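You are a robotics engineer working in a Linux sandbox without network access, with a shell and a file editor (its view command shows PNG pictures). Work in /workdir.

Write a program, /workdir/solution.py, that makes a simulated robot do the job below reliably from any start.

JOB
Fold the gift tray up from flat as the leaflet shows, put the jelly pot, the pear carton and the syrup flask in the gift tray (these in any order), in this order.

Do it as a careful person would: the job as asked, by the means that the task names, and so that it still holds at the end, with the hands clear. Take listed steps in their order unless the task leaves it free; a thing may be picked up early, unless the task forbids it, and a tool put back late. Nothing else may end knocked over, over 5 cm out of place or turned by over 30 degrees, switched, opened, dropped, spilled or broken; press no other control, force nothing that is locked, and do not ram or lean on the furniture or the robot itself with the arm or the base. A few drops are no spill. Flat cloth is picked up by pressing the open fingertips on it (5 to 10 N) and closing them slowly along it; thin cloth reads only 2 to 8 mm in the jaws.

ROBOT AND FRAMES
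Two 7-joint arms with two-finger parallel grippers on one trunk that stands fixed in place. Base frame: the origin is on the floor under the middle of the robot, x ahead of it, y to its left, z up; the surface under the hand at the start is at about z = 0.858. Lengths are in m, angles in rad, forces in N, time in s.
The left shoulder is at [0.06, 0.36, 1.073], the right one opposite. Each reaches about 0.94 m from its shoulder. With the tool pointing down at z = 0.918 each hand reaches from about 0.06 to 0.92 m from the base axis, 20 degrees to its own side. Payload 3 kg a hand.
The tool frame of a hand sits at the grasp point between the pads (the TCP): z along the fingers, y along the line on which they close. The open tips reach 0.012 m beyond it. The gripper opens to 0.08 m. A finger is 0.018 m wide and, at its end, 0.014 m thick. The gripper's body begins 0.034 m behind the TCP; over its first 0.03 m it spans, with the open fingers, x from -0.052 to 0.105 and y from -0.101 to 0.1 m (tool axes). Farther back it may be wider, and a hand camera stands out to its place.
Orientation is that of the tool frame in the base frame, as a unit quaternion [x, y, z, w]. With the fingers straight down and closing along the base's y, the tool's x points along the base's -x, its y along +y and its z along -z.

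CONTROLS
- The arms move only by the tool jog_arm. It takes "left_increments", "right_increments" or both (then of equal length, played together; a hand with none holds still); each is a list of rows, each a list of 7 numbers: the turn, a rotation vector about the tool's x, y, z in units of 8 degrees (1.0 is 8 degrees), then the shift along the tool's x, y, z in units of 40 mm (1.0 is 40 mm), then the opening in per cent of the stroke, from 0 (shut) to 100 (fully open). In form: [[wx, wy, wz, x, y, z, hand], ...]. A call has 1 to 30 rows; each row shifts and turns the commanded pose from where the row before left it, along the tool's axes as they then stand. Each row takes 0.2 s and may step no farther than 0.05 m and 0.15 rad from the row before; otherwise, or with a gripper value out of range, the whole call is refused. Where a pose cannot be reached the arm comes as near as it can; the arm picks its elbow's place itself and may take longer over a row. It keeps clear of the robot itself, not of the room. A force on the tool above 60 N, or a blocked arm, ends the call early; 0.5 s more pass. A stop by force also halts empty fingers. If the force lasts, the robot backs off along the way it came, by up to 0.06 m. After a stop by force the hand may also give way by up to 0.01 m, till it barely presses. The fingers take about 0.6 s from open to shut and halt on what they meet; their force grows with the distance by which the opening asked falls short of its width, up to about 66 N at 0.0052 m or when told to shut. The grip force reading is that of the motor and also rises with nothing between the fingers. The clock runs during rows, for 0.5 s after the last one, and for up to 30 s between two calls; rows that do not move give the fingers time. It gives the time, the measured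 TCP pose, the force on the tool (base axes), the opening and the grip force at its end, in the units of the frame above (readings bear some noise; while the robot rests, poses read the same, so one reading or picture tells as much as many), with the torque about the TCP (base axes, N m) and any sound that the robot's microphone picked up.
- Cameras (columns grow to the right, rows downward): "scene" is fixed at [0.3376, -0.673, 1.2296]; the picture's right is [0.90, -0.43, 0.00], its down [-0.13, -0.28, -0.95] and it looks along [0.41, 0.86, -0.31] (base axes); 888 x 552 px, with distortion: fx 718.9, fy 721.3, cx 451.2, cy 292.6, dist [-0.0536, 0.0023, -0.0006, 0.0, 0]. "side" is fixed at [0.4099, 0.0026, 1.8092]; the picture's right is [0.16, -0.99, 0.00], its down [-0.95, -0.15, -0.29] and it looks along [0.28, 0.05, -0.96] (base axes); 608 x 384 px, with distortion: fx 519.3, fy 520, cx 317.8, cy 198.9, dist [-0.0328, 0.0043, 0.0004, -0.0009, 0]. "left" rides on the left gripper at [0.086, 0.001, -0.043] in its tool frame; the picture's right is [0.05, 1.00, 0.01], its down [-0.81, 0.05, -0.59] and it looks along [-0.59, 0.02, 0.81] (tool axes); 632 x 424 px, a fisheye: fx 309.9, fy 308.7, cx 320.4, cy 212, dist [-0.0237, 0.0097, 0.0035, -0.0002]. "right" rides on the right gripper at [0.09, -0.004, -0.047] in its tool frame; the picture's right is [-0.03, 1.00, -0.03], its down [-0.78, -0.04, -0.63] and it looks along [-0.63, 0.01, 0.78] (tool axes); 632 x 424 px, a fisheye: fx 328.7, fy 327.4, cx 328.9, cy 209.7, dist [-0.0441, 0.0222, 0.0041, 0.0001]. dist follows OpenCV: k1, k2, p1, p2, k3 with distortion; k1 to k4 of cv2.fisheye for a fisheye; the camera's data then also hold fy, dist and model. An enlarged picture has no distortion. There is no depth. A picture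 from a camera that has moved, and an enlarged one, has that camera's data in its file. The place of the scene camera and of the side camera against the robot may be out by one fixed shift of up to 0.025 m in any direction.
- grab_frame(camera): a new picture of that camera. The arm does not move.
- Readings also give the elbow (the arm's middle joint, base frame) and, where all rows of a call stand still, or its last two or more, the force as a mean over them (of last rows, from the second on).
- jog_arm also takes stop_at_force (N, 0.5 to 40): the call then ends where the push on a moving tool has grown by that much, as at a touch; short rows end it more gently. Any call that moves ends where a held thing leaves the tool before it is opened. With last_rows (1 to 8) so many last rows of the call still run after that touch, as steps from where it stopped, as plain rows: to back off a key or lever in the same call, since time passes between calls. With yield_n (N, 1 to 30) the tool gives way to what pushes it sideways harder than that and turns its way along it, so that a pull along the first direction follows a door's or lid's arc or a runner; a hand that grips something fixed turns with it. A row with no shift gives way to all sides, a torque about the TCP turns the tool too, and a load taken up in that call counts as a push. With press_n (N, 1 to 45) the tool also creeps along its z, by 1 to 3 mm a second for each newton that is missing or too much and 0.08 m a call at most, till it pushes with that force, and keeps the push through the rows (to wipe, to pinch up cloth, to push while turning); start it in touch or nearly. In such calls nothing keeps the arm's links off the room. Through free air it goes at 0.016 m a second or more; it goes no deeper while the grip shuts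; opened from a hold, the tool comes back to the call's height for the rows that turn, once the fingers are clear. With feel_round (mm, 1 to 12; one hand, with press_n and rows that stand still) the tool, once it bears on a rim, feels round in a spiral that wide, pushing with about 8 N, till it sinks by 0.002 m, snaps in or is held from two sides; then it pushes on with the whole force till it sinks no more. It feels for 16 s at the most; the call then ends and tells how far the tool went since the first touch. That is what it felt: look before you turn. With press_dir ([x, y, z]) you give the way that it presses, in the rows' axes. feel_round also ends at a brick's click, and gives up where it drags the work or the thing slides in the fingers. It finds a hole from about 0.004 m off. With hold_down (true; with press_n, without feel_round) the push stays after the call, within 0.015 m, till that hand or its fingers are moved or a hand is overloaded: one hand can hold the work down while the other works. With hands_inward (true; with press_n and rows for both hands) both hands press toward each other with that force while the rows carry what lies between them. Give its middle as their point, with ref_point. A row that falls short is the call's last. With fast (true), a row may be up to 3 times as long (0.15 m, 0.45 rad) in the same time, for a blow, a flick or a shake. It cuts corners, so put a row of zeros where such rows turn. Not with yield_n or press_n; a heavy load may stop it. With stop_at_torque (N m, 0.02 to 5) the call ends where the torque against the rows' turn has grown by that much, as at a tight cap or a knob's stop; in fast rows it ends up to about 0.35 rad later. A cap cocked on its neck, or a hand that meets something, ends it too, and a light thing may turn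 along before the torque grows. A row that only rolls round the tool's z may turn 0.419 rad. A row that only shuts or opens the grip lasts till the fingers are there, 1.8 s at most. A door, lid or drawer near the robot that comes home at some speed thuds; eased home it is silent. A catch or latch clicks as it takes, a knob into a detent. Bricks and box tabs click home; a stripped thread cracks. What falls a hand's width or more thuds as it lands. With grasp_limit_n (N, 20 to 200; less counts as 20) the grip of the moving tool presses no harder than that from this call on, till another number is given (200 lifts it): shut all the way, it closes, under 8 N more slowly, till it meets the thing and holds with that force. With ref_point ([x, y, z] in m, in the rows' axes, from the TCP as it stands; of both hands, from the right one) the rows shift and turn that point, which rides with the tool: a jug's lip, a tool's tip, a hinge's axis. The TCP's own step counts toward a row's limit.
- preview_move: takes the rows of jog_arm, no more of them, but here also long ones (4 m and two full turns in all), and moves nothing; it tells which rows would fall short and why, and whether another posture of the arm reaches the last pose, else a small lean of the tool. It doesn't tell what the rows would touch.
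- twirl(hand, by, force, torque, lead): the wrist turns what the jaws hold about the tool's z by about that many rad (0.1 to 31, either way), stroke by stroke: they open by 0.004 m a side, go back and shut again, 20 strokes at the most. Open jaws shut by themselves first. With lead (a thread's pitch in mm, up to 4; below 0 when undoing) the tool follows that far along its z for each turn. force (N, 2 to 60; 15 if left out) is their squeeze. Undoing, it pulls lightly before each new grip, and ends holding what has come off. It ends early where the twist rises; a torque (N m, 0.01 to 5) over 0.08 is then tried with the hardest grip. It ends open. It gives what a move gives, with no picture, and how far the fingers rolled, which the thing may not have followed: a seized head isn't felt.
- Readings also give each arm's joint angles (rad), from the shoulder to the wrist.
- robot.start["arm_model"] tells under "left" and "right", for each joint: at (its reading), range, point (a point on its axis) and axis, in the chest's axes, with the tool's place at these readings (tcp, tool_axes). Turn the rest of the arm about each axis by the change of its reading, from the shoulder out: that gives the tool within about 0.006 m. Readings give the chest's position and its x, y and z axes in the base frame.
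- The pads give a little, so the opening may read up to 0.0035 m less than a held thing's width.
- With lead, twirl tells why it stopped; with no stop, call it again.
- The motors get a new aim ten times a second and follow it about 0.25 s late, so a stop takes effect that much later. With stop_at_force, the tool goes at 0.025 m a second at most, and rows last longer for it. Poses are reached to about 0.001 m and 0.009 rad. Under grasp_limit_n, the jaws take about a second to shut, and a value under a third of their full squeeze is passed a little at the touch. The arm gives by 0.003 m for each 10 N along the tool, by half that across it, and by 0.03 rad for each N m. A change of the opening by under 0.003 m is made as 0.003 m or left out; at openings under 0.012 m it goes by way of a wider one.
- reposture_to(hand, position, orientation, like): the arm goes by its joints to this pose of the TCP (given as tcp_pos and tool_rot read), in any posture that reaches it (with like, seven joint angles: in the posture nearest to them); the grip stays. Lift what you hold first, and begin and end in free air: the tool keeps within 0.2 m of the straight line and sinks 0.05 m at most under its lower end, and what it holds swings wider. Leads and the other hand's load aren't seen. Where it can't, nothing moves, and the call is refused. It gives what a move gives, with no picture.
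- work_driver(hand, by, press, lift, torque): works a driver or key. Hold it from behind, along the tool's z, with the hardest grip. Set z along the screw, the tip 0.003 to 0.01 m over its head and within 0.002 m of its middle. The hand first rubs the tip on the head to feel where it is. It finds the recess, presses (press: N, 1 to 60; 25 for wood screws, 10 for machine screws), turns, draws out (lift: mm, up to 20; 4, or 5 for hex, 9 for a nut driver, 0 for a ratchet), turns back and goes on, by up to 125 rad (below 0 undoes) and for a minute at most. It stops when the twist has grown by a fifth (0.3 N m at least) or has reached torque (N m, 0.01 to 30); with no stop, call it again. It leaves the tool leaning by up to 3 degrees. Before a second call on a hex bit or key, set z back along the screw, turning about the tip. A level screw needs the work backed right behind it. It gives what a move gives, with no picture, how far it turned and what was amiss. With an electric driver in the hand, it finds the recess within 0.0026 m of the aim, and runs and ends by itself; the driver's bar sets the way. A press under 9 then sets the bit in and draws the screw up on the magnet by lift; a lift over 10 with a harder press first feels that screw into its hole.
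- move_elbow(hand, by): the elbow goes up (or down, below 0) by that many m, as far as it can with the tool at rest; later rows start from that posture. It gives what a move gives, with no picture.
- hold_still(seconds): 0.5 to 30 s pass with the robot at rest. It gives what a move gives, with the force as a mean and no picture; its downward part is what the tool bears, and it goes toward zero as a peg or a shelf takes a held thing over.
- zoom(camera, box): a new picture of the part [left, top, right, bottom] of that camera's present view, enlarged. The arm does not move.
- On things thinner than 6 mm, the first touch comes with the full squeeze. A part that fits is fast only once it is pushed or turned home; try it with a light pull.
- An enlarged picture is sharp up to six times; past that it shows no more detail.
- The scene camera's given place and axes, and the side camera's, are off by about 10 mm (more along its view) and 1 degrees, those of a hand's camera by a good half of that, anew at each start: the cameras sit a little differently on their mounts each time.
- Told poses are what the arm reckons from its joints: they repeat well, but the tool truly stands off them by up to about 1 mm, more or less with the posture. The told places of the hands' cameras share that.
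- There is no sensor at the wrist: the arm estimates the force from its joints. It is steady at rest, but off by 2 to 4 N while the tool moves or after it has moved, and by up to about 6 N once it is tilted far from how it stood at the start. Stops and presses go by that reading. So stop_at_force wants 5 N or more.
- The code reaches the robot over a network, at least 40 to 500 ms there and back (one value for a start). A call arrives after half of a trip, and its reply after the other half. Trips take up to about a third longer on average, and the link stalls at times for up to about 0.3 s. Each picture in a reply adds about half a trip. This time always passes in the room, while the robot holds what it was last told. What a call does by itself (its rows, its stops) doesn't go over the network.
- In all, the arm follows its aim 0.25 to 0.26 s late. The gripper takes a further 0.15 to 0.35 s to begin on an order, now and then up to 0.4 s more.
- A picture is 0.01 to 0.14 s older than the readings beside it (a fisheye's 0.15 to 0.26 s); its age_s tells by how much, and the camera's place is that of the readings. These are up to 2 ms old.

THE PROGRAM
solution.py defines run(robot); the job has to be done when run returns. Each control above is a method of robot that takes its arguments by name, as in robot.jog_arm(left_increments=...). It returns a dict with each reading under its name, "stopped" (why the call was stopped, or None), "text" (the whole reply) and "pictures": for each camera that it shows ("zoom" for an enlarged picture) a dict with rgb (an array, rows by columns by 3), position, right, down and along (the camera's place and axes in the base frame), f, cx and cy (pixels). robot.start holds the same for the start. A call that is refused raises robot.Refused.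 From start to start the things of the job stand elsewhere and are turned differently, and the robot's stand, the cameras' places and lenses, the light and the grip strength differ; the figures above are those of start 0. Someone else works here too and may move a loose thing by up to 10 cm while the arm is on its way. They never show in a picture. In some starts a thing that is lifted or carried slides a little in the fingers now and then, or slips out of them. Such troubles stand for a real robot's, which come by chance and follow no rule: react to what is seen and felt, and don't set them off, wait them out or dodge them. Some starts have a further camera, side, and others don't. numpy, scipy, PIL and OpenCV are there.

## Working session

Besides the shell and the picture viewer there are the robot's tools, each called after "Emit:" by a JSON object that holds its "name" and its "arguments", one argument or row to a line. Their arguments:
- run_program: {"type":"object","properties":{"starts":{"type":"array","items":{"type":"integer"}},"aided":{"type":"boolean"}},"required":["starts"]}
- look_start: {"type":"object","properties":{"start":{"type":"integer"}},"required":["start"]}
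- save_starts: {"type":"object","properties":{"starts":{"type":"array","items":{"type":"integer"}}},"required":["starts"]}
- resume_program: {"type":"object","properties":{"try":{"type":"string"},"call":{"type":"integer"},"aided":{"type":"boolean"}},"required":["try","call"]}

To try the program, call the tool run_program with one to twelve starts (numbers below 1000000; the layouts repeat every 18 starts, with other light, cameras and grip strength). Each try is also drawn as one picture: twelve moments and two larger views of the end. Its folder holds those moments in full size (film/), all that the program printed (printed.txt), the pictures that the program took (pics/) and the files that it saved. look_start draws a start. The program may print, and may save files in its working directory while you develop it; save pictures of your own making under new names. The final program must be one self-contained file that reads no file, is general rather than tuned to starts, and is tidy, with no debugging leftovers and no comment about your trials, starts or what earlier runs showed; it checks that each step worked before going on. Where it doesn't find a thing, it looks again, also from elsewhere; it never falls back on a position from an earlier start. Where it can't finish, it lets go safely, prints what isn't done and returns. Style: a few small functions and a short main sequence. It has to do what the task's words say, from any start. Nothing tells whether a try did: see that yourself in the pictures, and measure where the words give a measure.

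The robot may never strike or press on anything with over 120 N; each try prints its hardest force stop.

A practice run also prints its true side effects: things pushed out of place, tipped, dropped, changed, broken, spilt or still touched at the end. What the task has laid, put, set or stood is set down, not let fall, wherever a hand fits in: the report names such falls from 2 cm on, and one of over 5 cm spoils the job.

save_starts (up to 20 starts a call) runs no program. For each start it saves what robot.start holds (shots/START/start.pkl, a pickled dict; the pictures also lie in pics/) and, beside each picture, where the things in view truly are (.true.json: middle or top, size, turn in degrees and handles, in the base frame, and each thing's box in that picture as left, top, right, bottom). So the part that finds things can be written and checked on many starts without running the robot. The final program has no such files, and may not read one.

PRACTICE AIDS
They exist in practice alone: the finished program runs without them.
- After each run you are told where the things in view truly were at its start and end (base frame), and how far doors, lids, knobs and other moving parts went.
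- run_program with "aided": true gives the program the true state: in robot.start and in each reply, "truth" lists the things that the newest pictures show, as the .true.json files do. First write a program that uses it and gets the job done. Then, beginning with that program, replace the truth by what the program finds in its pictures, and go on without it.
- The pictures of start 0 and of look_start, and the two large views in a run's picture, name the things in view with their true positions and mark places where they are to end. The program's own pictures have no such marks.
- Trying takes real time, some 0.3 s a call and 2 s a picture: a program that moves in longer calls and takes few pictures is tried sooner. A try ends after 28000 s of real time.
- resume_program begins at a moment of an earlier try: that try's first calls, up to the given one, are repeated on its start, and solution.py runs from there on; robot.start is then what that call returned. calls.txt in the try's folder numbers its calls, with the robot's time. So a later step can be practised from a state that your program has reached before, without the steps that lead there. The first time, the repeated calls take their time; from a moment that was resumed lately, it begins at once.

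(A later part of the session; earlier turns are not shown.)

```bash
cd /workdir && wc -l src/*.py && cat src/a_base.py src/b_see.py
```

```text
  237 src/a_base.py
  167 src/b_see.py
  139 src/c_plan.py
  269 src/d_fold.py
  124 src/e_items.py
  317 src/f_fill.py
   17 src/g_main.py
 1270 total
"""Fold the gift tray up from its flat blank, then stand the pot, the carton and the flask in it.

Lengths are in mm and angles in degrees. The tray's own axes are u (along it, to the robot's
left), v (across it, away from the robot) and z (up from the table). An end is named by the
sign s of its u, a long wall by the sign w of its v.
"""
import re
from collections import namedtuple
from contextlib import suppress
from dataclasses import dataclass, field, replace
from functools import cache
from itertools import product

import cv2
import numpy as np
from scipy import ndimage, optimize
from scipy.spatial import distance
from scipy.spatial.transform import Rotation

UP = np.array([0., 0., 1.])
HAND = {1: "left", -1: "right"}
SHOULDER = {"left": np.array([60, 360, 1073]), "right": np.array([60, -360, 1073])}
TABLE = 860                                 # rough height of the table, until it has been felt
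TIP, FINGER, STROKE = 12, 14, 80            # fingertip beyond the TCP, its thickness, full opening
CARD, WALL = 3, 48.5                        # thickness of the card, height of a long wall
HALF_U, HALF_V, EAR_U = 113.2, 66.5, 110    # creases of the end walls, long walls and ears

Pose = namedtuple("Pose", "p R gap")


class Trouble(Exception):
    """A step did not go as planned."""


class OutOfReach(Trouble):
    """An arm fell short of a pose."""


# ---------------------------------------------------------------- geometry

def unit(v):
    return np.asarray(v, float) / np.linalg.norm(v)


def cos_sin(angle):
    return np.cos(np.radians(angle)), np.sin(np.radians(angle))


def turn(axis, angle):
    return Rotation.from_rotvec(unit(axis) * np.radians(angle)).as_matrix()


def tool(z, x):
    """Tool axes with the fingers along z and the camera on the side of x."""
    z = unit(z)
    x = unit(x - z * (z @ x))
    return np.column_stack([x, np.cross(z, x), z])


def fingertip(point, R, side, gap, back=0):
    """The pose that puts a tip edge of the finger on that side on point: its pad's, or its back's."""
    x = -9 * np.sign(R[2, 0]) if abs(R[2, 0]) > .05 else 0
    return Pose(point - R @ [x, np.sign(R[:, 1] @ side) * (gap / 2 + back), TIP], R, gap)


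def down(yaw=0, tilt=0):
    """Fingers down and camera toward the robot; then turned, and the fingers tilted away from the camera."""
    return turn(UP, yaw) @ turn([0, 1, 0], 180 - tilt)


def slack(hand, p, R):
    """How much farther than that pose the arm could still stretch."""
    way = SHOULDER[hand] - p + 207 * R[:, 2]
    axial = way @ R[:, 2]
    return 700 - np.hypot(axial, np.sqrt(way @ way - axial ** 2) - 88)


def above(hand, pose, height):
    """The pose at that height, drawn in toward the shoulder as far as the arm needs."""
    p = np.r_[pose.p[:2], height]
    while slack(hand, p, pose.R) < 3:
        p[:2] += unit((SHOULDER[hand] - p)[:2])
    return pose._replace(p=p)


def lowered(pose, by):
    return pose._replace(p=pose.p - by * UP)


def other(hand):
    return "left" if hand == "right" else "right"


@dataclass
class Tray:
    """Where the tray lies, and how far each of its creases is folded."""
    x: float
    y: float
    yaw: float
    z: float
    folds: dict = field(default_factory=dict)

    @property
    def u(self):
        return np.array([*cos_sin(self.yaw + 90), 0])

    @property
    def v(self):
        return np.array([*cos_sin(self.yaw), 0])

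    def at(self, u, v, z):
        return np.array([self.x, self.y, self.z + z]) + u * self.u + v * self.v

    def local(self, points):
        return (points - self.at(0, 0, 0)) @ np.column_stack([self.u, self.v, UP])

    def angle(self, *crease):
        return self.folds.get(crease, 0.)

    def folded(self, folds):
        return replace(self, folds={**self.folds, **folds})


# ---------------------------------------------------------------- moving the arms

class Rig:
    """Moves the hands through absolute poses, and keeps the newest readings."""

    def __init__(self, robot):
        self.robot, self.reply, self.clicks = robot, robot.start, 0
        self.sent = {hand: self.pose(hand) for hand in HAND.values()}
        self.aim = dict(self.sent)
        self.mounts = {hand: np.zeros(6) for hand in HAND.values()}

    def pose(self, hand):
        return Pose(1000 * np.array(self.reply[hand + "_tcp_pos"]),
                    Rotation.from_quat(self.reply[hand + "_tool_rot"]).as_matrix(),
                    float(np.clip(1000 * self.reply[hand + "_finger_gap"], 0, STROKE)))

    def force(self, hand):
        return np.array(self.reply[hand + "_ft_force"])

    def settle(self, *hands):
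        """In free air: count further rows from where the hands are, which takes out their error."""
        for hand in hands:
            self.sent[hand] = self.pose(hand)._replace(gap=self.sent[hand].gap)

    def steps(self, paths, step):
        """Cut the paths into rows, as (number of the waypoint, pose of each hand)."""
        here = {hand: self.sent[hand] for hand in paths}
        for k in range(max(map(len, paths.values()))):
            there = {hand: path[min(k, len(path) - 1)] for hand, path in paths.items()}
            shift = {hand: there[hand].p - here[hand].p for hand in paths}
            spin = {hand: Rotation.from_matrix(here[hand].R.T @ there[hand].R).as_rotvec() for hand in paths}
            n = 1 + int(max(max(np.linalg.norm(shift[h]) / step, np.linalg.norm(spin[h]) / .14) for h in paths))
            for t in np.arange(1, n + 1) / n:
                yield k, {h: Pose(here[h].p + t * shift[h], here[h].R @ Rotation.from_rotvec(t * spin[h]).as_matrix(),
                                  there[h].gap) for h in paths}
            here = there

    def send(self, steps, options):
        rows = {hand + "_increments": [] for hand in steps[0][1]}
        sent = dict(self.sent)
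        for _, poses in steps:
            for hand, pose in poses.items():
                p, R, _ = sent[hand]
                spin = Rotation.from_matrix(R.T @ pose.R).as_rotvec(degrees=True)
                rows[hand + "_increments"].append(np.r_[spin / 8, (pose.p - p) @ R / 40, 100 * pose.gap / STROKE].tolist())
                sent[hand] = pose
        self.reply = self.robot.jog_arm(**rows, **options)
        self.sent = sent
        self.clicks += self.reply["text"].count("click")

    def go(self, paths, step=40, carrying=False, **options):
        """Run each hand through its list of poses. Returns whether a wanted touch ended the move."""
        paths = {**{hand: [aim] for hand, aim in self.aim.items() if np.abs(aim.p - self.sent[hand].p).max() > 2}, **paths}
        self.aim.update({hand: path[-1] for hand, path in paths.items()})
        todo, slips = list(self.steps(paths, step)), 0
        while todo:
            self.send(todo[:30], options)
            why = self.reply["stopped"]
            if why:
                self.settle(*HAND.values())
            if why and "left the tool" in why and not carrying:
                # Card that slides between the jaws ends a call too: go on, a row farther each time.
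                todo = todo[int(re.search(r"\d+|$", why)[0] or 30) - 1 + slips:]
                slips += 1
                if todo:
                    paths = {hand: paths.get(hand, [])[todo[0][0]:] or [aim] for hand, aim in self.aim.items()}
                    todo = list(self.steps(paths, step))
            elif why or "out of reach" in self.reply["text"]:
                self.aim = dict(self.sent)
                if why and "stop_at_force" in options and "left the tool" not in why:
                    return True
                raise Trouble(why) if why else OutOfReach("a pose is out of reach")
            else:
                todo = todo[30:]
        return False

    def rise(self, height):
        """Lift both hands straight up to that height at least, slowly at first."""
        low = {hand: aim._replace(p=np.r_[self.pose(hand).p[:2], max(aim.p[2], self.pose(hand).p[2])])
               for hand, aim in self.aim.items() if aim.p[2] < height - 5}
        if low:
            self.go({hand: [above(hand, a, min(a.p[2] + z, height)) for z in (0, 6, 14, 30, 1000)]
                     for hand, a in low.items()})

    def hover(self, poses, height, margin=20):
        """Bring the hands over their poses at that height, then down to a margin above them."""
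        self.go({hand: [above(hand, a, height), above(hand, a, a.p[2] + margin)] for hand, a in poses.items()})
        self.settle(*poses)

    def spread_elbow(self):
        """Swing the left elbow outward, which keeps the two wrists apart. The hand has to be well clear."""
        like = [1.3, -.6, -1.27, 2.33, -.65, 1.13, self.reply["left_joint angles"][6] + .4]
        self.reply = self.robot.reposture_to(hand="left", position=self.reply["left_tcp_pos"],
                                             orientation=self.reply["left_tool_rot"], like=like)
        self.settle("left")

    def keep_elbow_out(self):
        """The elbow creeps back as the hand moves: lower it again, with the hand at rest."""
        aside = unit(np.cross(UP, self.pose("left").p - SHOULDER["left"]))
        out = (np.array(self.reply["left_elbow"]) - SHOULDER["left"] / 1000) @ aside
        if 0 < out < .14:
            self.reply = self.robot.move_elbow(hand="left", by=float(out ** 2 - .18 ** 2) / .6)
            self.settle("left")

    def view(self, hand):
        return View(hand, self.robot.grab_frame(camera=hand)["pictures"][hand], self.mounts[hand])

    def look(self, poses):
        """Take a picture from each hand's pose, given as place and axes, or from as near to it as it gets."""
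        self.rise(min(p[2] for p, _ in poses.values()) - 20)
        with suppress(OutOfReach):
            self.go({hand: [self.aim[hand]._replace(p=p), Pose(p, R, STROKE)] for hand, (p, R) in poses.items()})
        self.settle(*poses)
        return [self.view(hand) for hand in poses]


# ---------------------------------------------------------------- seeing the tray

# A quarter of the flat blank's edges as (u, v) corners, listed by the creases that they swing on.
EDGES = {(): [[(104.7, 48), (104.7, 23)], [(108.8, 23), (108.8, 48)]],
         ("wall",): [[(0, 115), (110, 115)]],
         ("ear", "wall"): [[(111, 112.8), (148, 110.8), (173, 97), (173, 74)]],
         ("outer",): [[(113, 0), (113, 20)], [(113, 51), (113, 66)], [(118, 68.3), (162, 68.3)]],
         ("top", "outer"): [[(160, 0), (160, 64)]],
         ("inner", "top", "outer"): [[(168, 64), (215, 61.2), (215, 50)], [(215, 21), (215, 0)]]}
CREASE_U = {"ear": EAR_U, "outer": HALF_U, "top": 161.2, "inner": 168}


class View:
    """A hand camera's picture. Its mount error is a shift and a turn in the camera's own axes."""

    def __init__(self, hand, picture, mount):
        self.hand, self.lens = hand, picture
        self.rgb = cv2.GaussianBlur(np.asarray(picture["rgb"], np.float32), (0, 0), .8) + 4
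        self.red = self.rgb[..., 0] / (self.rgb[..., 0] + self.rgb[..., 1])
        logs = np.log(self.rgb)
        self.tints = logs[..., ::2] - logs[..., 1:2]
        self.tints -= np.median(self.tints[:len(logs) // 2], axis=(0, 1))
        self.remount(mount)

    def remount(self, mount):
        told = np.column_stack([self.lens[axis] for axis in ("right", "down", "along")])
        self.p = 1000 * np.array(self.lens["position"]) + told @ mount[:3]
        self.R = told @ Rotation.from_rotvec(mount[3:], degrees=True).as_matrix()

    def pixels(self, points):
        x, y, z = np.moveaxis((points - self.p) @ self.R, -1, 0)
        r = np.hypot(x, y) + 1e-9
        t = np.arctan2(r, z)
        scale = t * np.polyval([*self.lens["dist"][::-1], 1], t * t) / r
        return np.stack([self.lens["cx"] + self.lens["f"] * scale * x, self.lens["cy"] + self.lens["fy"] * scale * y], -1)

    def tint(self, points):
        """How much redder and bluer than the wood, which fills most of the view, those points look."""
        return sample(self.tints, self.pixels(points))


def sample(image, pixels):
    """The image's values at those pixels; NaN outside it."""
    flat = pixels.reshape(-1, 2).astype(np.float32)
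    grid = np.resize(flat, (len(flat) // 1024 + 1, 1024, 2))
    values = cv2.remap(image, grid, None, cv2.INTER_LINEAR, borderValue=[np.nan] * 4)
    return values.reshape(-1, *image.shape[2:])[:len(flat)].reshape(pixels.shape[:-1] + image.shape[2:])


def crease_of(panel, s, w):
    return {"wall": (panel, w), "ear": (panel, s, w)}.get(panel, (panel, s))


@cache
def flat_edges(spacing):
    """Along the flat blank's edges: a point, one just beyond the edge and one just over the card."""
    runs = []
    for panels, s, w in product(EDGES, (1, -1), (1, -1)):
        triples = []
        for a, b in (side for corners in EDGES[panels] for side in zip(np.array(corners), corners[1:])):
            n = max(1, round(np.linalg.norm(b - a) / spacing))
            out = np.cross(UP, unit([*(b - a), 0]))
            triples += [np.r_[a + t * (b - a), 0] + [0 * UP, out, UP] for t in (np.arange(n) + .5) / n]
        runs.append(([crease_of(panel, s, w) for panel in panels], np.array(triples) * [s, w, 1]))
    return runs


def edges(tray, spacing=5):
    """Points on the card's edges as it is folded now, the ways out of the card, and its normals."""
    runs = []
    for creases, triples in flat_edges(spacing):
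        for crease in creases:
            way = crease[1] * np.eye(3)[int(crease[0] == "wall")]
            pivot = way * CREASE_U.get(crease[0], HALF_V)
            triples = (triples - pivot) @ turn([way[1], -way[0], 0], tray.angle(*crease)).T + pivot
        runs.append(triples)
    points, beyond, over = np.moveaxis(np.concatenate(runs) @ [tray.u, tray.v, UP], 1, 0)
    return points + tray.at(0, 0, CARD / 2), beyond - points, over - points


def on_face(view, points, normals):
    return points + CARD / 2 * normals * np.sign(((view.p - points) * normals).sum(-1, keepdims=True))


def contrast(views, tray, reach, shifts=np.zeros((1, 3))):
    """How well the red ends at the card's edges, from 0 to 1, for each shift of the tray."""
    points, outs, normals = edges(tray, 5 if reach < 5 else 20)
    drops = []
    for view in views:
        face = on_face(view, points, normals) + shifts[:, None]
        drops.append(sample(view.red, view.pixels(face - reach * outs)) - sample(view.red, view.pixels(face + reach * outs)))
    return np.nan_to_num(np.clip(np.array(drops) / .08, -1, 1)).mean((0, 2))


def search_tray(views, tray, span, swing):
    """Try all places within span of the guess, turned by up to swing."""
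    for step in (12, 4):
        ticks = step * np.arange(-(span // step), span // step + 1)
        shifts = np.array(list(product(ticks, ticks, [0])))
        yaws = tray.yaw + np.arange(-swing, swing + 1, step / 2)
        scores = np.array([contrast(views, replace(tray, yaw=yaw), 1.3 * step, shifts) for yaw in yaws])
        i, j = np.unravel_index(scores.argmax(), scores.shape)
        tray, span, swing = replace(tray, x=tray.x + shifts[j, 0], y=tray.y + shifts[j, 1], yaw=yaws[i]), 20, 8
    return tray


def search_fold(views, tray, crease):
    """Try all angles of one crease; for an end wall, together with those of its inner wall."""
    if crease[0] == "outer":
        shapes = [(a, .1 * b, .9 * b) for a in range(0, 75, 3) for b in range(0, 130, 7)] + [(90, 90, 90)]
        choices = [dict(zip([crease, ("top", crease[1]), ("inner", crease[1])], shape)) for shape in shapes]
    else:
        choices = [{crease: a} for a in range(-80 if crease[0] == "ear" else 0, 100, 2)]
    return max(map(tray.folded, choices), key=lambda choice: contrast(views, choice, 2)[0])


def match_edges(view, tray, reach):
    """For the edge points that show: their numbers, the pixels where the red ends, and the way across."""
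    points, outs, normals = edges(tray)
    face = on_face(view, points, normals)
    pixels = view.pixels(face)
    way = (view.pixels(face + np.cross(outs, normals)) - pixels) @ [[0, 1], [-1, 0]]
    way /= np.linalg.norm(way, axis=1, keepdims=True) + 1e-9
    spread = (way * (view.pixels(face + outs) - pixels)).sum(1, keepdims=True)
    way *= np.sign(spread)
    offsets = np.arange(-reach, reach + .1, .25)
    line = pixels[:, None] + offsets[:, None] * way[:, None]
    drop = np.nan_to_num(sample(view.red, line - 1.5 * way[:, None]) - sample(view.red, line + 1.5 * way[:, None]))
    best = drop.argmax(1)
    seen = np.flatnonzero((drop.max(1) > .04) & (abs(offsets[best]) < reach) & (abs(spread[:, 0]) > .15))
    return seen, line[seen, best[seen]], way[seen]


def fit_tray(views, tray, creases=(), mounts=None):
    """Fit the tray's place and those creases to the edges seen; with mounts, correct these as well."""
    hands = list(mounts or ())
    guess = np.array([tray.x, tray.y, tray.yaw, *(tray.angle(*crease) for crease in creases), *np.zeros(6 * len(hands))])
    leeway = np.array([20] * (3 + len(creases)) + [4, 4, 4, .5, .5, .5] * len(hands))

    def model(x):
        for hand, mount in zip(hands, x[3 + len(creases):].reshape(-1, 6)):
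            mounts[hand] = mount
        for view in views if hands else ():
            view.remount(mounts[view.hand])
        return Tray(*x[:3], tray.z, {**tray.folds, **dict(zip(creases, x[3:]))})

    def misses(x):
        points, _, normals = edges(model(x))
        return np.concatenate([((view.pixels(on_face(view, points[seen], normals[seen])) - pixels) * way).sum(1)
                               for view, (seen, pixels, way) in zip(views, matches)] + [(x - guess) / leeway])

    x = guess
    for reach in (16, 10, 6, 4, 3) if hands else (8, 4, 3):
        matches = [match_edges(view, model(x), reach) for view in views]
        x = optimize.least_squares(misses, x, loss="cauchy", f_scale=reach / 5, x_scale=leeway, max_nfev=12).x
    return model(x)


def read_tray(views, tray, creases=()):
    """Find the tray near where it was, and measure those creases."""
    for span, swing in (120, 36), (12, 6):
        tray = fit_tray(views, search_tray(views, tray, span, swing))
        for crease in creases:
            tray = search_fold(views, tray, crease)
    return fit_tray(views, tray, [*creases, *[("inner", crease[1]) for crease in creases if crease[0] == "outer"]])
```

```bash
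cd /workdir && cat src/c_plan.py src/g_main.py
```

```text
# ---------------------------------------------------------------- making room

CELL = 4
GRID = np.stack(np.meshgrid(np.arange(200., 1000, CELL), np.arange(-600., 800, CELL), [0.], indexing="ij"), -1)[:, :, 0]
SURVEY = [((400, 560, 0), (420, 20, 0)), ((420, 300, 0), (400, -280, 0)), ((600, 420, -80), (600, -120, 80))]
# As (u, v): what the hands need while they fold, and what they and the blank take up while it slides.
FOLD_ROOM = [(s * u * share, w * v * share) for s, w, share in product((1, -1), (1, -1), (1, .8, .6))
             for u, v in [(300, 0), (300, 35), (265, 70), (265, 110), (220, 135), (190, 190), (140, 210), (60, 240), (0, 240)]]
CAGE_ROOM = [(246, 60), (246, 105), (195, 110), (145, 125), (-246, -60), (-246, -115), (-190, -150), (-145, -190)]
SLIDE_ROOM = CAGE_ROOM[1::2] + [(s * u, w * v) for s, w in product((1, -1), (1, -1))
                                for u, v in [(220, 0), (220, 30), (218, 62), (175, 100), (110, 115), (40, 115)]]

# Each cell's distance from the nearest thing, the middle of the board, and points on the other things' feet.
Table = namedtuple("Table", "room board clutter")
# The end whose hand takes the far notch, and how far that hand leans back.
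Cage = namedtuple("Cage", "far lean")


def find_blank(rig):
    """Look over the whole table, twice if need be. Returns the blank and the views."""
    for _ in range(2):
        views = [view for poses in SURVEY for view in rig.look(
            {hand: (np.array([x, y, TABLE + 290.]), down(yaw)) for hand, (x, y, yaw) in zip(HAND.values(), poses)})]
        tray = fit_tray(views, search_tray(views, Tray(620, 150, 0, TABLE), 264, 90), mounts=rig.mounts)
        if contrast(views[-2:], tray, 2)[0] > .3:
            return tray, views
    raise Trouble("the flat tray is not to be seen")


def map_table(views, tray):
    """Find the blue board, and all else on the table that is neither wood nor blank."""
    cells = GRID + UP * tray.z
    tints = np.ma.masked_invalid([view.tint(cells) for view in views])
    tints[np.array([np.linalg.norm(cells - view.p, axis=-1) > 1.8 * (view.p[2] - tray.z) for view in views])] = np.ma.masked
    counts = (abs(tray.local(cells)[..., :2]) > [226, 126]).any(-1) & (cells[..., 0] > 380)
    blue = ndimage.binary_opening((tints[..., 1] - tints[..., 0]).max(0).filled(0) > .55, iterations=2)
    patches = ndimage.label(blue & counts & (np.linalg.norm(cells - tray.at(0, 0, 0), axis=-1) < 480))[0]
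    board = (patches == np.bincount(patches[patches > 0], minlength=2)[1:].argmax() + 1)
    odd = np.ma.median(np.hypot(tints[..., 0], tints[..., 1]), 0).filled(0) > .2
    taken = ndimage.binary_opening(odd & counts, iterations=2) | board
    room = CELL * (ndimage.distance_transform_edt(~taken) - ndimage.distance_transform_edt(taken))
    clutter = cells[taken & (CELL * ndimage.distance_transform_edt(~board) > 40)][::3]
    return Table(room, cells[board].mean(0) if board.any() else tray.at(0, 0, 0) - [0, 300, 0], clutter)


def clearances(room, tray, outline):
    points = tray.at(0, 0, 0) + np.array(outline) @ [tray.u, tray.v]
    return ndimage.map_coordinates(room, ((points - GRID[0, 0]) / CELL).T[:2], order=1, mode="nearest")


def place_worth(room, place, s):
    """How well both arms reach a place, and how much room it leaves for work at the end s (0: in the middle)."""
    u, v = np.transpose(FOLD_ROOM)
    outline = np.column_stack([u * (7 + s * np.sign(u)) / 8, v + 8])
    crowding = np.exp(-clearances(room, place, outline) / 15).sum()
    reach = slack("right", place.at(-115, 130, 150), across(place, -1))
    return 3 * min(reach - 10, 0) - 25 * crowding - .3 * abs(place.x - 500) - .05 * abs(place.y - 180) - .6 * abs(place.yaw)


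def choose_place(room, tray, s=0):
    places = product((490, 500, 515), range(20, 316, 5), range(-10, 11, 5))
    return max((Tray(*place, tray.z, tray.folds) for place in places), key=lambda place: place_worth(room, place, s))


def choose_way(room, tray, goal, cage):
    """A way to the goal, bowed as far as it takes to keep the blank off its neighbours."""
    start, end = np.array([[t.x, t.y, t.yaw] for t in (tray, goal)])
    outline = np.array(SLIDE_ROOM) * [cage.far, 1]

    def way(bow):
        return [Tray(*(start + t * (end - start) + 4 * t * (1 - t) * bow * [15, 15, 5]), tray.z) for t in np.linspace(0, 1, 13)]

    def cost(bow):
        return sum((np.maximum(25 - clearances(room, place, outline), 0) ** 2).sum() for place in way(bow)) + 10 * bow @ bow

    return way(min(map(np.array, product(range(-3, 4), repeat=3)), key=cost))


def notch(tray, s, cage, play=12, z=0):
    """A fingertip in a notch between ear and flap; two opposite ones cage the blank without squeezing it."""
    v, tilt = (64 + play, -cage.lean) if s == cage.far else (-73 - play, 0)
    return fingertip(tray.at(s * (173 + play), v, z), along(tray, -4 * s, tilt), s * tray.u, STROKE)


def choose_cage(room, tray, attempt):
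    """Of the pairs of notches within reach, the one with more room; on every second attempt, the other.

    A hand that is far out leans back for reach and room, though it then guides less exactly.
    """
    cages = [Cage(s, 15 if tray.at(173 * s, 76, 0)[0] > 640 else 0) for s in HAND]
    cages = [cage for cage in cages if all(slack(HAND[s], *notch(tray, s, cage)[:2]) > 5 for s in HAND)] or cages
    cages.sort(key=lambda cage: -clearances(room, tray, np.array(CAGE_ROOM) * [cage.far, 1]).min())
    return cages[attempt % len(cages)]


def slide_blank(rig, room, tray, goal, cage):
    """Feel for the table in two notches, then lead the blank to the goal. Returns the table's height."""
    def both(*stations):
        return {HAND[s]: [notch(place, s, cage, play, z) for place, play, z in stations] for s in HAND}

    def levels():
        return np.array([rig.pose(HAND[s]).p[2] - notch(tray, s, cage).p[2] for s in HAND])

    rig.hover({HAND[s]: notch(tray, s, cage) for s in HAND}, tray.z + 180, 25)
    touched = [rig.go({hand: path}, step=4, stop_at_force=7) for hand, path in both((tray, 12, -25)).items()]
    if not all(touched) or np.ptp(levels()) > 4:
        raise Trouble("the table was not felt in both notches")
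    z = levels().mean() - 2
    rig.go(both((tray, 12, z), (tray, 0, z)), step=5)
    rig.go(both(*[(place, 0, z) for place in choose_way(room, tray, goal, cage)], (goal, 10, z)), step=15)
    return tray.z + levels().mean() - 1


def calibrate(rig, tray):
    """Seen with the hands turned three ways, the flat blank tells how the cameras truly sit."""
    views = [view for z, left, right in ((170, across(tray, 1), across(tray, -1)), (230, along(tray), along(tray)),
                                         (170, across(tray, 1), slanted(tray)))
             for view in rig.look({"left": (tray.at(140, 0, z), left), "right": (tray.at(-140, 0, z), right)})]
    tray = fit_tray(views, search_tray(views, tray, 48, 12), mounts=rig.mounts)
    return tray, min(contrast([view], tray, 2)[0] for view in views) > .35


def bring_blank(rig):
    """Slide the blank to where both hands can work on it. Returns it and the map of the table."""
    for attempt in range(4):
        rig.mounts = {hand: np.zeros(6) for hand in HAND.values()}
        tray, views = find_blank(rig)
        table = map_table(views, tray)
        goal = choose_place(table.room, tray)
        try:
            goal.z = slide_blank(rig, table.room, tray, goal, choose_cage(table.room, tray, attempt))
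            tray, sure = calibrate(rig, goal)
            if sure and np.abs([tray.x - goal.x, tray.y - goal.y, 3 * (tray.yaw - goal.yaw)]).max() < 22:
                return tray, table
        except Trouble as trouble:
            print(f"Sliding the blank broke off: {trouble}")
    raise Trouble("the blank could not be brought within reach")


# ---------------------------------------------------------------- the job

def run(robot):
    rig, undone = Rig(robot), "The tray is neither fully folded nor filled"
    try:
        tray, table = bring_blank(rig)
        tray = fold_tray(rig, tray, table.room)
        undone = "The tray is folded, but not filled"
        fill_tray(rig, tray, table)
        print("The tray is folded, and the three gifts stand in it.")
    except (Trouble, robot.Refused) as trouble:
        print(f"{undone}: {trouble}.")
        with suppress(Trouble, robot.Refused):
            let_go(rig)
            rig.rise(TABLE + 250)
```

```bash
cd /workdir && cat src/d_fold.py
```

```text
# ---------------------------------------------------------------- folding

def across(tray, s, roll=0):
    """Fingers down and closing across the tray, camera toward the end s."""
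    return turn(tray.u, roll) @ tool(-UP, s * tray.u)


def slanted(tray, roll=0):
    """The right hand leaning away from the left one, so that both fit over the tray's middle."""
    return turn(tray.u, roll) @ tool(tray.u - UP, tray.u)


def along(tray, roll=0, tilt=0):
    """Fingers down and closing along the tray, camera toward the robot."""
    return turn(tray.u, tilt) @ turn(tray.v, roll) @ tool(-UP, -tray.v)


def steady(tray, u):
    """One finger on the floor at u, the near wall between the jaws."""
    return fingertip(tray.at(u, -30, CARD), across(tray, np.sign(u), 12), tray.v, STROKE, FINGER)


def press(rig, hand, force):
    """Press down harder and harder, giving way sideways, up to that force or until something clicks."""
    clicks = rig.clicks
    for _ in range(14):
        felt, aim = rig.force(hand), rig.aim[hand]
        if np.linalg.norm(felt) > force or rig.clicks > clicks:
            return
        rig.go({hand: [aim._replace(p=aim.p + [*.15 * felt[:2], -np.clip((force - felt[2]) / 6, 1.5, 5)])]}, step=2)


def take_places(rig, tray, worker, start, hold, force):
    """The worker goes to its start, and the other hand presses the card onto the table."""
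    holder = other(worker)
    rig.hover({holder: hold, worker: start}, tray.z + 150)
    rig.keep_elbow_out()
    rig.go({holder: [lowered(hold, 4)], worker: [start]}, step=4)
    press(rig, holder, force)


def crease_wall(rig, tray, w, attempt):
    """A flat wall offers no hold: pin it down and tilt the rest of the blank up by its far edge."""
    edge = np.array([2 * HALF_V, 0]) + WALL * np.array(cos_sin(max(tray.angle("wall", -w), 0)))
    radius, slope = np.hypot(*edge), np.degrees(np.arctan2(edge[1], edge[0]))
    under, bite = min(.7 * edge[1], 6), 5 + 1.5 * attempt

    def pad(angle, depth, z):
        c, s = cos_sin(angle + slope)
        point = tray.at(5, w * (HALF_V - radius * c + depth), radius * s - under + z)
        return fingertip(point, across(tray, 1, -3 * w), -w * tray.v, STROKE)

    hold = fingertip(tray.at(-5, w * 87, CARD), slanted(tray, -5 * w), -w * tray.v, STROKE, FINGER)
    take_places(rig, tray, "left", pad(0, -8, 1.2), hold, 42)
    rig.go({"left": [pad(0, -1, .8), pad(0, 1, -1), pad(0, bite, -1), pad(0, bite, 0)]}, step=3)
    rig.go({"left": [pad(a, bite + .15 * min(a, 20), 1.2) for a in np.linspace(4.2, 42, 10)]}, step=8)
    rig.go({"left": [pad(a, 5, 1.2) for a in (35, 30, 25, 20)] + [pad(20, -20, 0)]}, step=12)


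def fold_wall(rig, tray, w, _attempt):
    """Push a long wall up and far over, so that it springs back to about upright."""
    worker = HAND[-w]
    R = slanted(tray) if w > 0 else across(tray, 1)

    def back(out, z):
        gap = np.clip(2 * (15 - out), 0, STROKE if w > 0 else 30)
        return fingertip(tray.at(-w * 30, w * (HALF_V + out), z), R, -w * tray.v, gap, FINGER)

    def arc(angle):
        c, s = cos_sin(angle)
        if angle <= 90:
            return back(WALL * c + 1.5 * s - 4, max(2, WALL * s - 8))
        return back(42 * c - 2.5 * s, 1.5 + 40 * s - 1.5 * c)

    hold = fingertip(tray.at(w * 30, -w * 30, CARD), across(tray, 1, 12) if w > 0 else slanted(tray, -4),
                     w * tray.v, STROKE, FINGER)
    take_places(rig, tray, worker, back(60, 2), hold, 38)
    rig.go({worker: [arc(a) for a in (15, 22, *range(30, 171, 10))]}, step=6)
    for angle in (177, 183, 188, 192):
        if rig.force(worker)[2] < 24:
            rig.go({worker: [arc(angle)]}, step=4)
    rig.go({worker: [arc(a) for a in range(155, 64, -15)]}, step=12)


def fold_ears(rig, tray, s, _attempt):
    """Sweep the ears at one end inward, well past square."""
    worker = HAND[s]

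    def tips(w, angle, z):
        c, n = cos_sin(angle)
        off = 1.5 + 9 * abs(n) + FINGER * abs(c)
        return Pose(tray.at(s * (EAR_U + 40 * c + off * n), w * (HALF_V + 2 - 40 * n + off * c), z + TIP), across(tray, s), 0)

    take_places(rig, tray, worker, tips(1, -65, 65), steady(tray, -80 * s), 28)
    for w in (1, -1):
        rig.go({worker: [tips(w, -65, 65), tips(w, -65, 30)]}, step=20)
        rig.go({worker: [tips(w, a, 30) for a in np.linspace(-50, 157, 14)]}, step=12)
        rig.go({worker: [tips(w, a, 30) for a in (120, 95, 70, 55)] + [tips(w, 55, 65)]}, step=20)


def raise_end(rig, tray, s, attempt):
    """Curl the flap's edge up with a pad, take it again from below and swing the end wall up.

    A flap that ducks under the finger is bent enough afterwards to be taken farther down.
    """
    worker = HAND[s]

    def pad(*points, bite=0):
        return [fingertip(tray.at(s * (u - bite), 0, z), along(tray, -s * np.interp(u, (100, 175), (12, 3))),
                          s * tray.u, np.interp(u, (100, 175), (34, 56))) for u, z in points]

    take_places(rig, tray, worker, *pad((223, 1.2)), steady(tray, -65 * s), 44)
    rig.go({worker: pad((216, .8), (214, -1)) + pad((210.5, -1), (210.5, 0), bite=attempt)}, step=3)
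    rig.go({worker: pad((209, 7), (206, 14), (203, 20.5), (199, 27), (192.5, 34), (186, 38), bite=attempt)}, step=10)
    heights = (15, 22, 26, 39, 50, 57, 60, 59) if attempt % 2 else (22, 33, 41, 52, 61, 67, 69, 68)
    swing = zip((196, 180, 170, 159, 146, 130, 113, 102), heights)
    rig.go({worker: pad((203, 31), (218, 18), (219, 6), (209, 7), *swing)}, step=6)
    rig.go({worker: [a._replace(gap=34) for a in pad((130, 70), (160, 72), (185, 74), (190, 110))]}, step=15)


def astride(tray, s, inner, outer, z, tilt=0):
    """The jaws astride an end wall, their pads that far from the tray's middle and their tips that high."""
    return Pose(tray.at(s * (inner + outer) / 2, 0, z + TIP), along(tray, 0, tilt), outer - inner)


def press_home(rig, tray, s, pinch, force):
    """Press on the wall's top with the palm, so that the tabs click into their slots.

    Meanwhile the jaws keep the tabs over the slots. They pinch lightly, since they also brake the wall.
    """
    worker, rest = HAND[s], astride(tray, s, 105, 118, 7, 4)
    rig.go({other(worker): [lowered(steady(tray, -75 * s), 7)]}, step=3)
    rig.go({worker: [rest] * 3 + [rest._replace(gap=pinch)] * 4}, step=3)
    press(rig, worker, force)
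    rig.go({worker: [lowered(rig.aim[worker], -3)]})


def lock_end(rig, tray, s, attempt):
    """Roll the inner wall over the ears, pinch it upright and press it home."""
    worker = HAND[s]

    def jaws(*stations):
        return [astride(tray, s, *station) for station in stations]

    def rolled(*stations):
        return [fingertip(tray.at(s * u, 0, z), along(tray, -25 * s), s * tray.u, gap) for u, z, gap in stations]

    # A wall that an earlier attempt has curled is pushed upright by the outer finger, with the inner one held higher.
    curl = tray.angle("top", s) + tray.angle("inner", s) if attempt else 0
    if curl > 80:
        sweep = rolled((172, 70, 80), (172, 22, 80), (150, 28, 80), (133, 38, 80),
                       *[(117, 42, gap) for gap in range(80, 43, -6)], (116, 26, 38)) + jaws((88, 119, 28))
    else:
        z = 72 if curl < 65 else 62
        sweep = jaws((224, 224, 38), (174, 174, z - 8), (149, 169, z), (127, 167, z + 2), (109, 159, z - 2), (94, 138, 62),
                     (78, 130, 56), (83, 130, 52), (87, 129, 46), (89, 128, 37))
    take_places(rig, tray, worker, sweep[0], steady(tray, -75 * s), 33)
    if rig.go({worker: sweep}, step=7, stop_at_force=22):
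        raise Trouble("the end wall does not give way")
    # The outer pad keeps off the wall until the step in the finger has passed the wall's top.
    rig.go({worker: jaws((90, 128, 28)) * 2}, step=4)
    if tray.local(rig.pose(worker).p)[2] > 39 + TIP:
        raise Trouble("the inner wall jams")
    rig.go({worker: jaws((90, 123, 27, 4), (91, 119, 25, 4), (95, 119, 20, 4), (98, 119, 13, 4))}, step=3)
    for pinch in (8.5, 9.3, 7.5, 8.5, 6):
        if not rig.clicks:
            with suppress(Trouble):
                press_home(rig, tray, s, pinch, 50)
    press_home(rig, tray, s, 13, 38)
    rig.go({worker: jaws(*[(105, 118, 7, 4)] * 3, *[(80, 140, 7, 4)] * 4)}, step=3)


def let_go(rig):
    """Stop pushing and open both hands where they are."""
    rig.settle(*HAND.values())
    rig.go({hand: [pose._replace(gap=STROKE)] * 4 for hand, pose in rig.sent.items()})


def inspect(rig, guesses, creases=(), slant=False):
    """Look at the tray from both ends; if it does not show, again from higher up."""
    tray = guesses[0]
    for height in (170, 240):
        views = rig.look({"left": (tray.at(140, 0, height), across(tray, 1)),
                          "right": (tray.at(-140, 0, height), slanted(tray) if slant else across(tray, -1))})
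        seen = max((read_tray(views, guess, creases) for guess in guesses), key=lambda t: contrast(views, t, 2)[0])
        if contrast(views, seen, 2)[0] > .3:
            return seen
    raise Trouble("the tray is not to be seen")


def try_step(rig, tray, step, side, attempt, expected):
    """Do a folding step once, then measure the long walls and the creases that it should have folded."""
    try:
        step(rig, tray, side, attempt)
    except Trouble as trouble:
        print(f"{step.__name__} broke off: {trouble}")
        let_go(rig)
    creases = [("wall", 1), ("wall", -1), *(crease for crease in expected if crease[0] in ("ear", "outer"))]
    return inspect(rig, [tray.folded(expected), tray], creases, slant=step in (crease_wall, fold_wall))


def work(rig, tray, step, side, expected, done):
    """Repeat a folding step until the pictures show that it is done."""
    for attempt in range(4):
        if not done(tray):
            tray = try_step(rig, tray, step, side, attempt, expected)
    if not done(tray):
        raise Trouble(f"{step.__name__} did not work")
    return tray


def slide_tray(rig, tray, goal):
    """Take the tray by its near wall, which is up already, and slide it to the goal. Returns it as seen."""
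    def wall(place, gap):
        return Pose(place.at(45, -HALF_V - 36 * cos_sin(tray.angle("wall", -1))[0], 36), across(place, 1), gap)

    rig.go({"right": [rig.aim["right"]._replace(p=tray.at(-330, 0, 250))]})
    try:
        rig.hover({"left": wall(tray, 30)}, rig.aim["left"].p[2], 40)
        if rig.go({"left": [wall(tray, 30)]}, step=5, stop_at_force=7):
            raise Trouble("the hand met something")
        rig.go({"left": [wall(tray, 0)] * 3}, grasp_limit_n=20)
        rig.go({"left": [wall(goal, 0)]}, step=8)
    except Trouble as trouble:
        print(f"Sliding the tray broke off: {trouble}")
    rig.go({"left": [rig.aim["left"]._replace(gap=30)] * 3})
    rig.go({"left": [lowered(rig.aim["left"], -40)]}, step=15, grasp_limit_n=200)
    return inspect(rig, [goal, tray], [("wall", 1), ("wall", -1)])


def make_room(rig, room, tray, s):
    """The tray creeps while it is folded, and its ends lie near other things: move it if that pays."""
    goal = choose_place(room, tray, s)
    if place_worth(room, goal, s) < place_worth(room, tray, s) + 30:
        return tray
    return slide_tray(rig, tray, goal)


def close_end(rig, tray, s):
    """Raise an end wall and lock it, until its tabs are heard to click home."""
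    raised = {("outer", s): 36, ("inner", s): 38}
    locked = dict.fromkeys([("outer", s), ("top", s), ("inner", s)], 90)
    rig.clicks = 0
    for attempt in range(4):
        tray = work(rig, tray, raise_end, s, raised, lambda t: t.angle("outer", s) > 18)
        tray = try_step(rig, tray, lock_end, s, attempt, locked)
        if rig.clicks:
            return tray.folded({**locked, ("ear", s, 1): 90, ("ear", s, -1): 90})
    raise Trouble("an end wall does not lock")


def fold_tray(rig, tray, room):
    """The leaflet's order: long walls, ears, then each end wall up and its inner wall over and home."""
    rig.spread_elbow()
    for w in (1, -1):
        tray = work(rig, tray, crease_wall, w, {("wall", w): 15}, lambda t: t.angle("wall", w) > 8)
    for w in (-1, 1):
        upright = {("wall", w): 89, ("ear", 1, w): -38, ("ear", -1, w): -38}
        tray = work(rig, tray, fold_wall, w, upright, lambda t: t.angle("wall", w) > 83)
    rig.go({"right": [Pose(tray.at(-140, 0, 230), along(tray), STROKE)]})
    for s in (-1, 1):
        ears = {("ear", s, w): 84 for w in (1, -1)}
        tray = make_room(rig, room, tray, s)
        tray = work(rig, tray, fold_ears, s, ears, lambda t: min(t.angle(*ear) for ear in ears) > 60)
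    for s in HAND:
        tray = close_end(rig, make_room(rig, room, tray, s), s)
    return tray
```

```bash
cd /workdir && cat src/e_items.py
```

```text
# ---------------------------------------------------------------- seeing the gifts

# Least and greatest length, width and height; the outline of a round one as (radius, height) shares;
# the tints that tell it from other things, by the share of its height at which they lie.
Kind = namedtuple("Kind", "name least most profile tints")
KINDS = [Kind("jelly pot", (41, 41, 55), (55, 55, 73), [(.96, 0), (.96, .8), (.97, 1)], {.93: (0, -.5)}),
         Kind("pear carton", (49, 34, 75), (64, 46, 96), None, {.25: (-.05, -.05), .94: (-.05, -.05)}),
         Kind("syrup flask", (36, 36, 115), (48, 48, 146),
              [(.98, 0), (.98, .58), (.85, .66), (.44, .8), (.44, .88), (.53, .885), (.53, 1)],
              {.6: (.55, .34), .9: (.15, -.55)})]
# A gift that stands has a pitch of 0; at 90 it lies with its top toward its yaw.
Gift = namedtuple("Gift", "kind x y foot yaw pitch length width height")


def girth(kind, share):
    """The share of its full thickness that a gift has at that share of its height."""
    radii, levels = np.transpose(kind.profile or [(1, 0)])
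    return np.interp(share, levels, radii)


def frame(shapes):
    """For one shape or many: the middle of the base, and the axes of length, width and height."""
    x, y, foot, yaw, pitch, length, _, height = np.transpose(shapes)
    R = Rotation.from_euler("yz", np.transpose([pitch, yaw]), degrees=True).as_matrix()
    c, s = cos_sin(pitch)
    middle = np.array([x, y, foot + (c * height + s * length) / 2])
    return (middle - R[..., 2].T * height / 2).T, R


def box_edges(length, width, height, eye):
    """In its own axes: points on a box's edges, the edges' directions, and which of them the eye sees."""
    a, b = length / 2 * [1, 0, 0], width / 2 * [0, 1, 0]
    sides, t = [a, b, -a, -b], np.linspace(.15, .85, 3)[:, None]
    shows = [((eye - side) * side).sum(-1) > 0 for side in sides]
    for i, side in enumerate(sides):
        rim = side + (2 * t - 1) * sides[i - 1]
        yield rim + height * UP, sides[i - 1], shows[i] | (eye[..., 2] > height[..., 0])
        yield rim, sides[i - 1], shows[i] | (eye[..., 2] < 0)
        yield side + sides[i - 1] + t * height * UP, UP, shows[i] ^ shows[i - 1]


def round_edges(kind, radius, height, eye):
    """The same for the top, the base and the outline of a round gift."""
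    def flat(angle):
        return np.concatenate([np.cos(angle), np.sin(angle), 0 * angle], -1)

    facing = np.arctan2(eye[..., 1:2], eye[..., :1])
    ring, arc = np.radians(np.arange(0, 360, 24))[:, None], facing + np.linspace(-.8, .8, 3)[:, None]
    shows = (eye[..., 2:] > height) | (np.cos(ring - facing) > .2)
    yield height * UP + flat(ring) * girth(kind, 1) * radius, flat(ring + np.pi / 2), shows[..., 0]
    yield flat(arc) * girth(kind, 0) * radius, flat(arc + np.pi / 2), True
    t = np.linspace(.1, .95, kind.most[2] // 14)[:, None]
    r = girth(kind, t) * radius
    slope = (girth(kind, t + .01) * radius - r) / (.01 * height)
    graze = (r + slope * (eye[..., 2:] - t * height)) / np.hypot(eye[..., :1], eye[..., 1:2])
    for sign in (1, -1):
        way = flat(facing + sign * np.arccos(np.clip(graze, -1, 1)))
        yield t * height * UP + r * way, UP + slope * way, abs(graze[..., 0]) < 1


def gift_edges(kind, shapes, eye):
    """Points on the edges of many guessed shapes, the edges' directions, and which of them the eye sees."""
    base, R = frame(shapes)
    length, width, height = shapes.T[5:, :, None, None]
    eye, back = (eye - base)[:, None] @ R, R.transpose(0, 2, 1)
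    parts = list(round_edges(kind, length / 2, height, eye) if kind.profile else box_edges(length, width, height, eye))
    return (np.concatenate([points for points, _, _ in parts], 1) @ back + base[:, None],
            np.concatenate([np.broadcast_to(ways, points.shape) for points, ways, _ in parts], 1) @ back,
            np.concatenate([np.broadcast_to(shows, points.shape[:2]) for points, _, shows in parts], 1))


def marks(kind, lying):
    """Where each tint shows from above, in shares of the gift's length, width and height."""
    for share, tint in kind.tints.items():
        for aside in (0,) if kind.profile else (-.3, .3):
            if lying:
                yield (-girth(kind, share) / 2, aside, share), tint
            else:
                yield ((0, 0, share) if kind.profile else (share - .6, aside, 1)), tint


def tint_misses(views, kind, shapes):
    """How far the tints seen on each guessed shape are off."""
    (base, R), misses = frame(shapes), []
    for (shares, wanted), view in product(marks(kind, shapes[0, 4] > 0), views):
        tint = view.tint(base + (R * shapes[:, None, 5:]) @ shares)
        strength = np.maximum(np.linalg.norm(tint, axis=1, keepdims=True) / .65, 1)
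        misses.append(np.linalg.norm(tint / strength - wanted, axis=1))
    return np.ma.masked_invalid(np.clip(misses, .2, .8)).mean(0).filled(.8) - .2


def gift_scores(views, kind, shapes, reach):
    """How well each guessed shape fits: its edges should stand out from their surroundings, its tints match."""
    found, wanted = 0, 20
    for view in views:
        points, ways, shows = gift_edges(kind, shapes, view.p)
        aside = np.cross(ways, points - view.p)
        pixels = view.pixels(points)
        aside = view.pixels(points + aside * reach / np.linalg.norm(aside, axis=-1, keepdims=True)) - pixels
        steps = np.linalg.norm(np.diff([np.log(sample(view.rgb, pixels + k * aside) + 12) for k in (-3, -1, 1, 3)], axis=0), axis=-1)
        edge = np.tensordot([-.3, 1, -.3], steps / (steps + .12), 1)
        shows = shows & np.isfinite(edge)
        found, wanted = found + np.where(shows, edge, 0).sum(1), wanted + shows.sum(1)
    return found / wanted - .3 * tint_misses(views, kind, shapes)


def find_gift(views, kind, places, feet, size=None, pitch=0, yaws=(0, 360)):
    """Breed the best fitting shape from guesses at the given places. Returns it and its score."""
    rng = np.random.default_rng(0)
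    low = np.r_[-np.inf, -np.inf, feet[0], -np.inf, pitch, size or kind.least]
    high = np.r_[np.inf, np.inf, feet[1], np.inf, pitch, size or kind.most]
    shapes = np.column_stack([places, rng.uniform(*np.c_[feet, yaws, [low[4:], high[4:]]], (len(places), 6))])
    for reach in np.geomspace(5, 1, 20):
        scores = np.concatenate([gift_scores(views, kind, part, reach) for part in np.array_split(shapes, len(shapes) // 500 + 1)])
        shapes = shapes[np.argsort(-scores)]
        best_of_cell = np.unique(shapes[:, :2] // (.4 * reach ** 2), axis=0, return_index=True)[1]
        best = shapes[np.sort(best_of_cell)[:int(12 * reach ** 2)]]
        shapes = np.resize(best, (2000, 8))
        shapes[len(best):] += rng.normal(size=(2000 - len(best), 8)) * reach * [.5, .5, .6, .7 * reach, 0, .6, .6, 1.2]
        shapes[len(best)::7, 3] += 180
        shapes = np.clip(shapes, low, high)
    return Gift(kind, *best[0]), scores.max()
```

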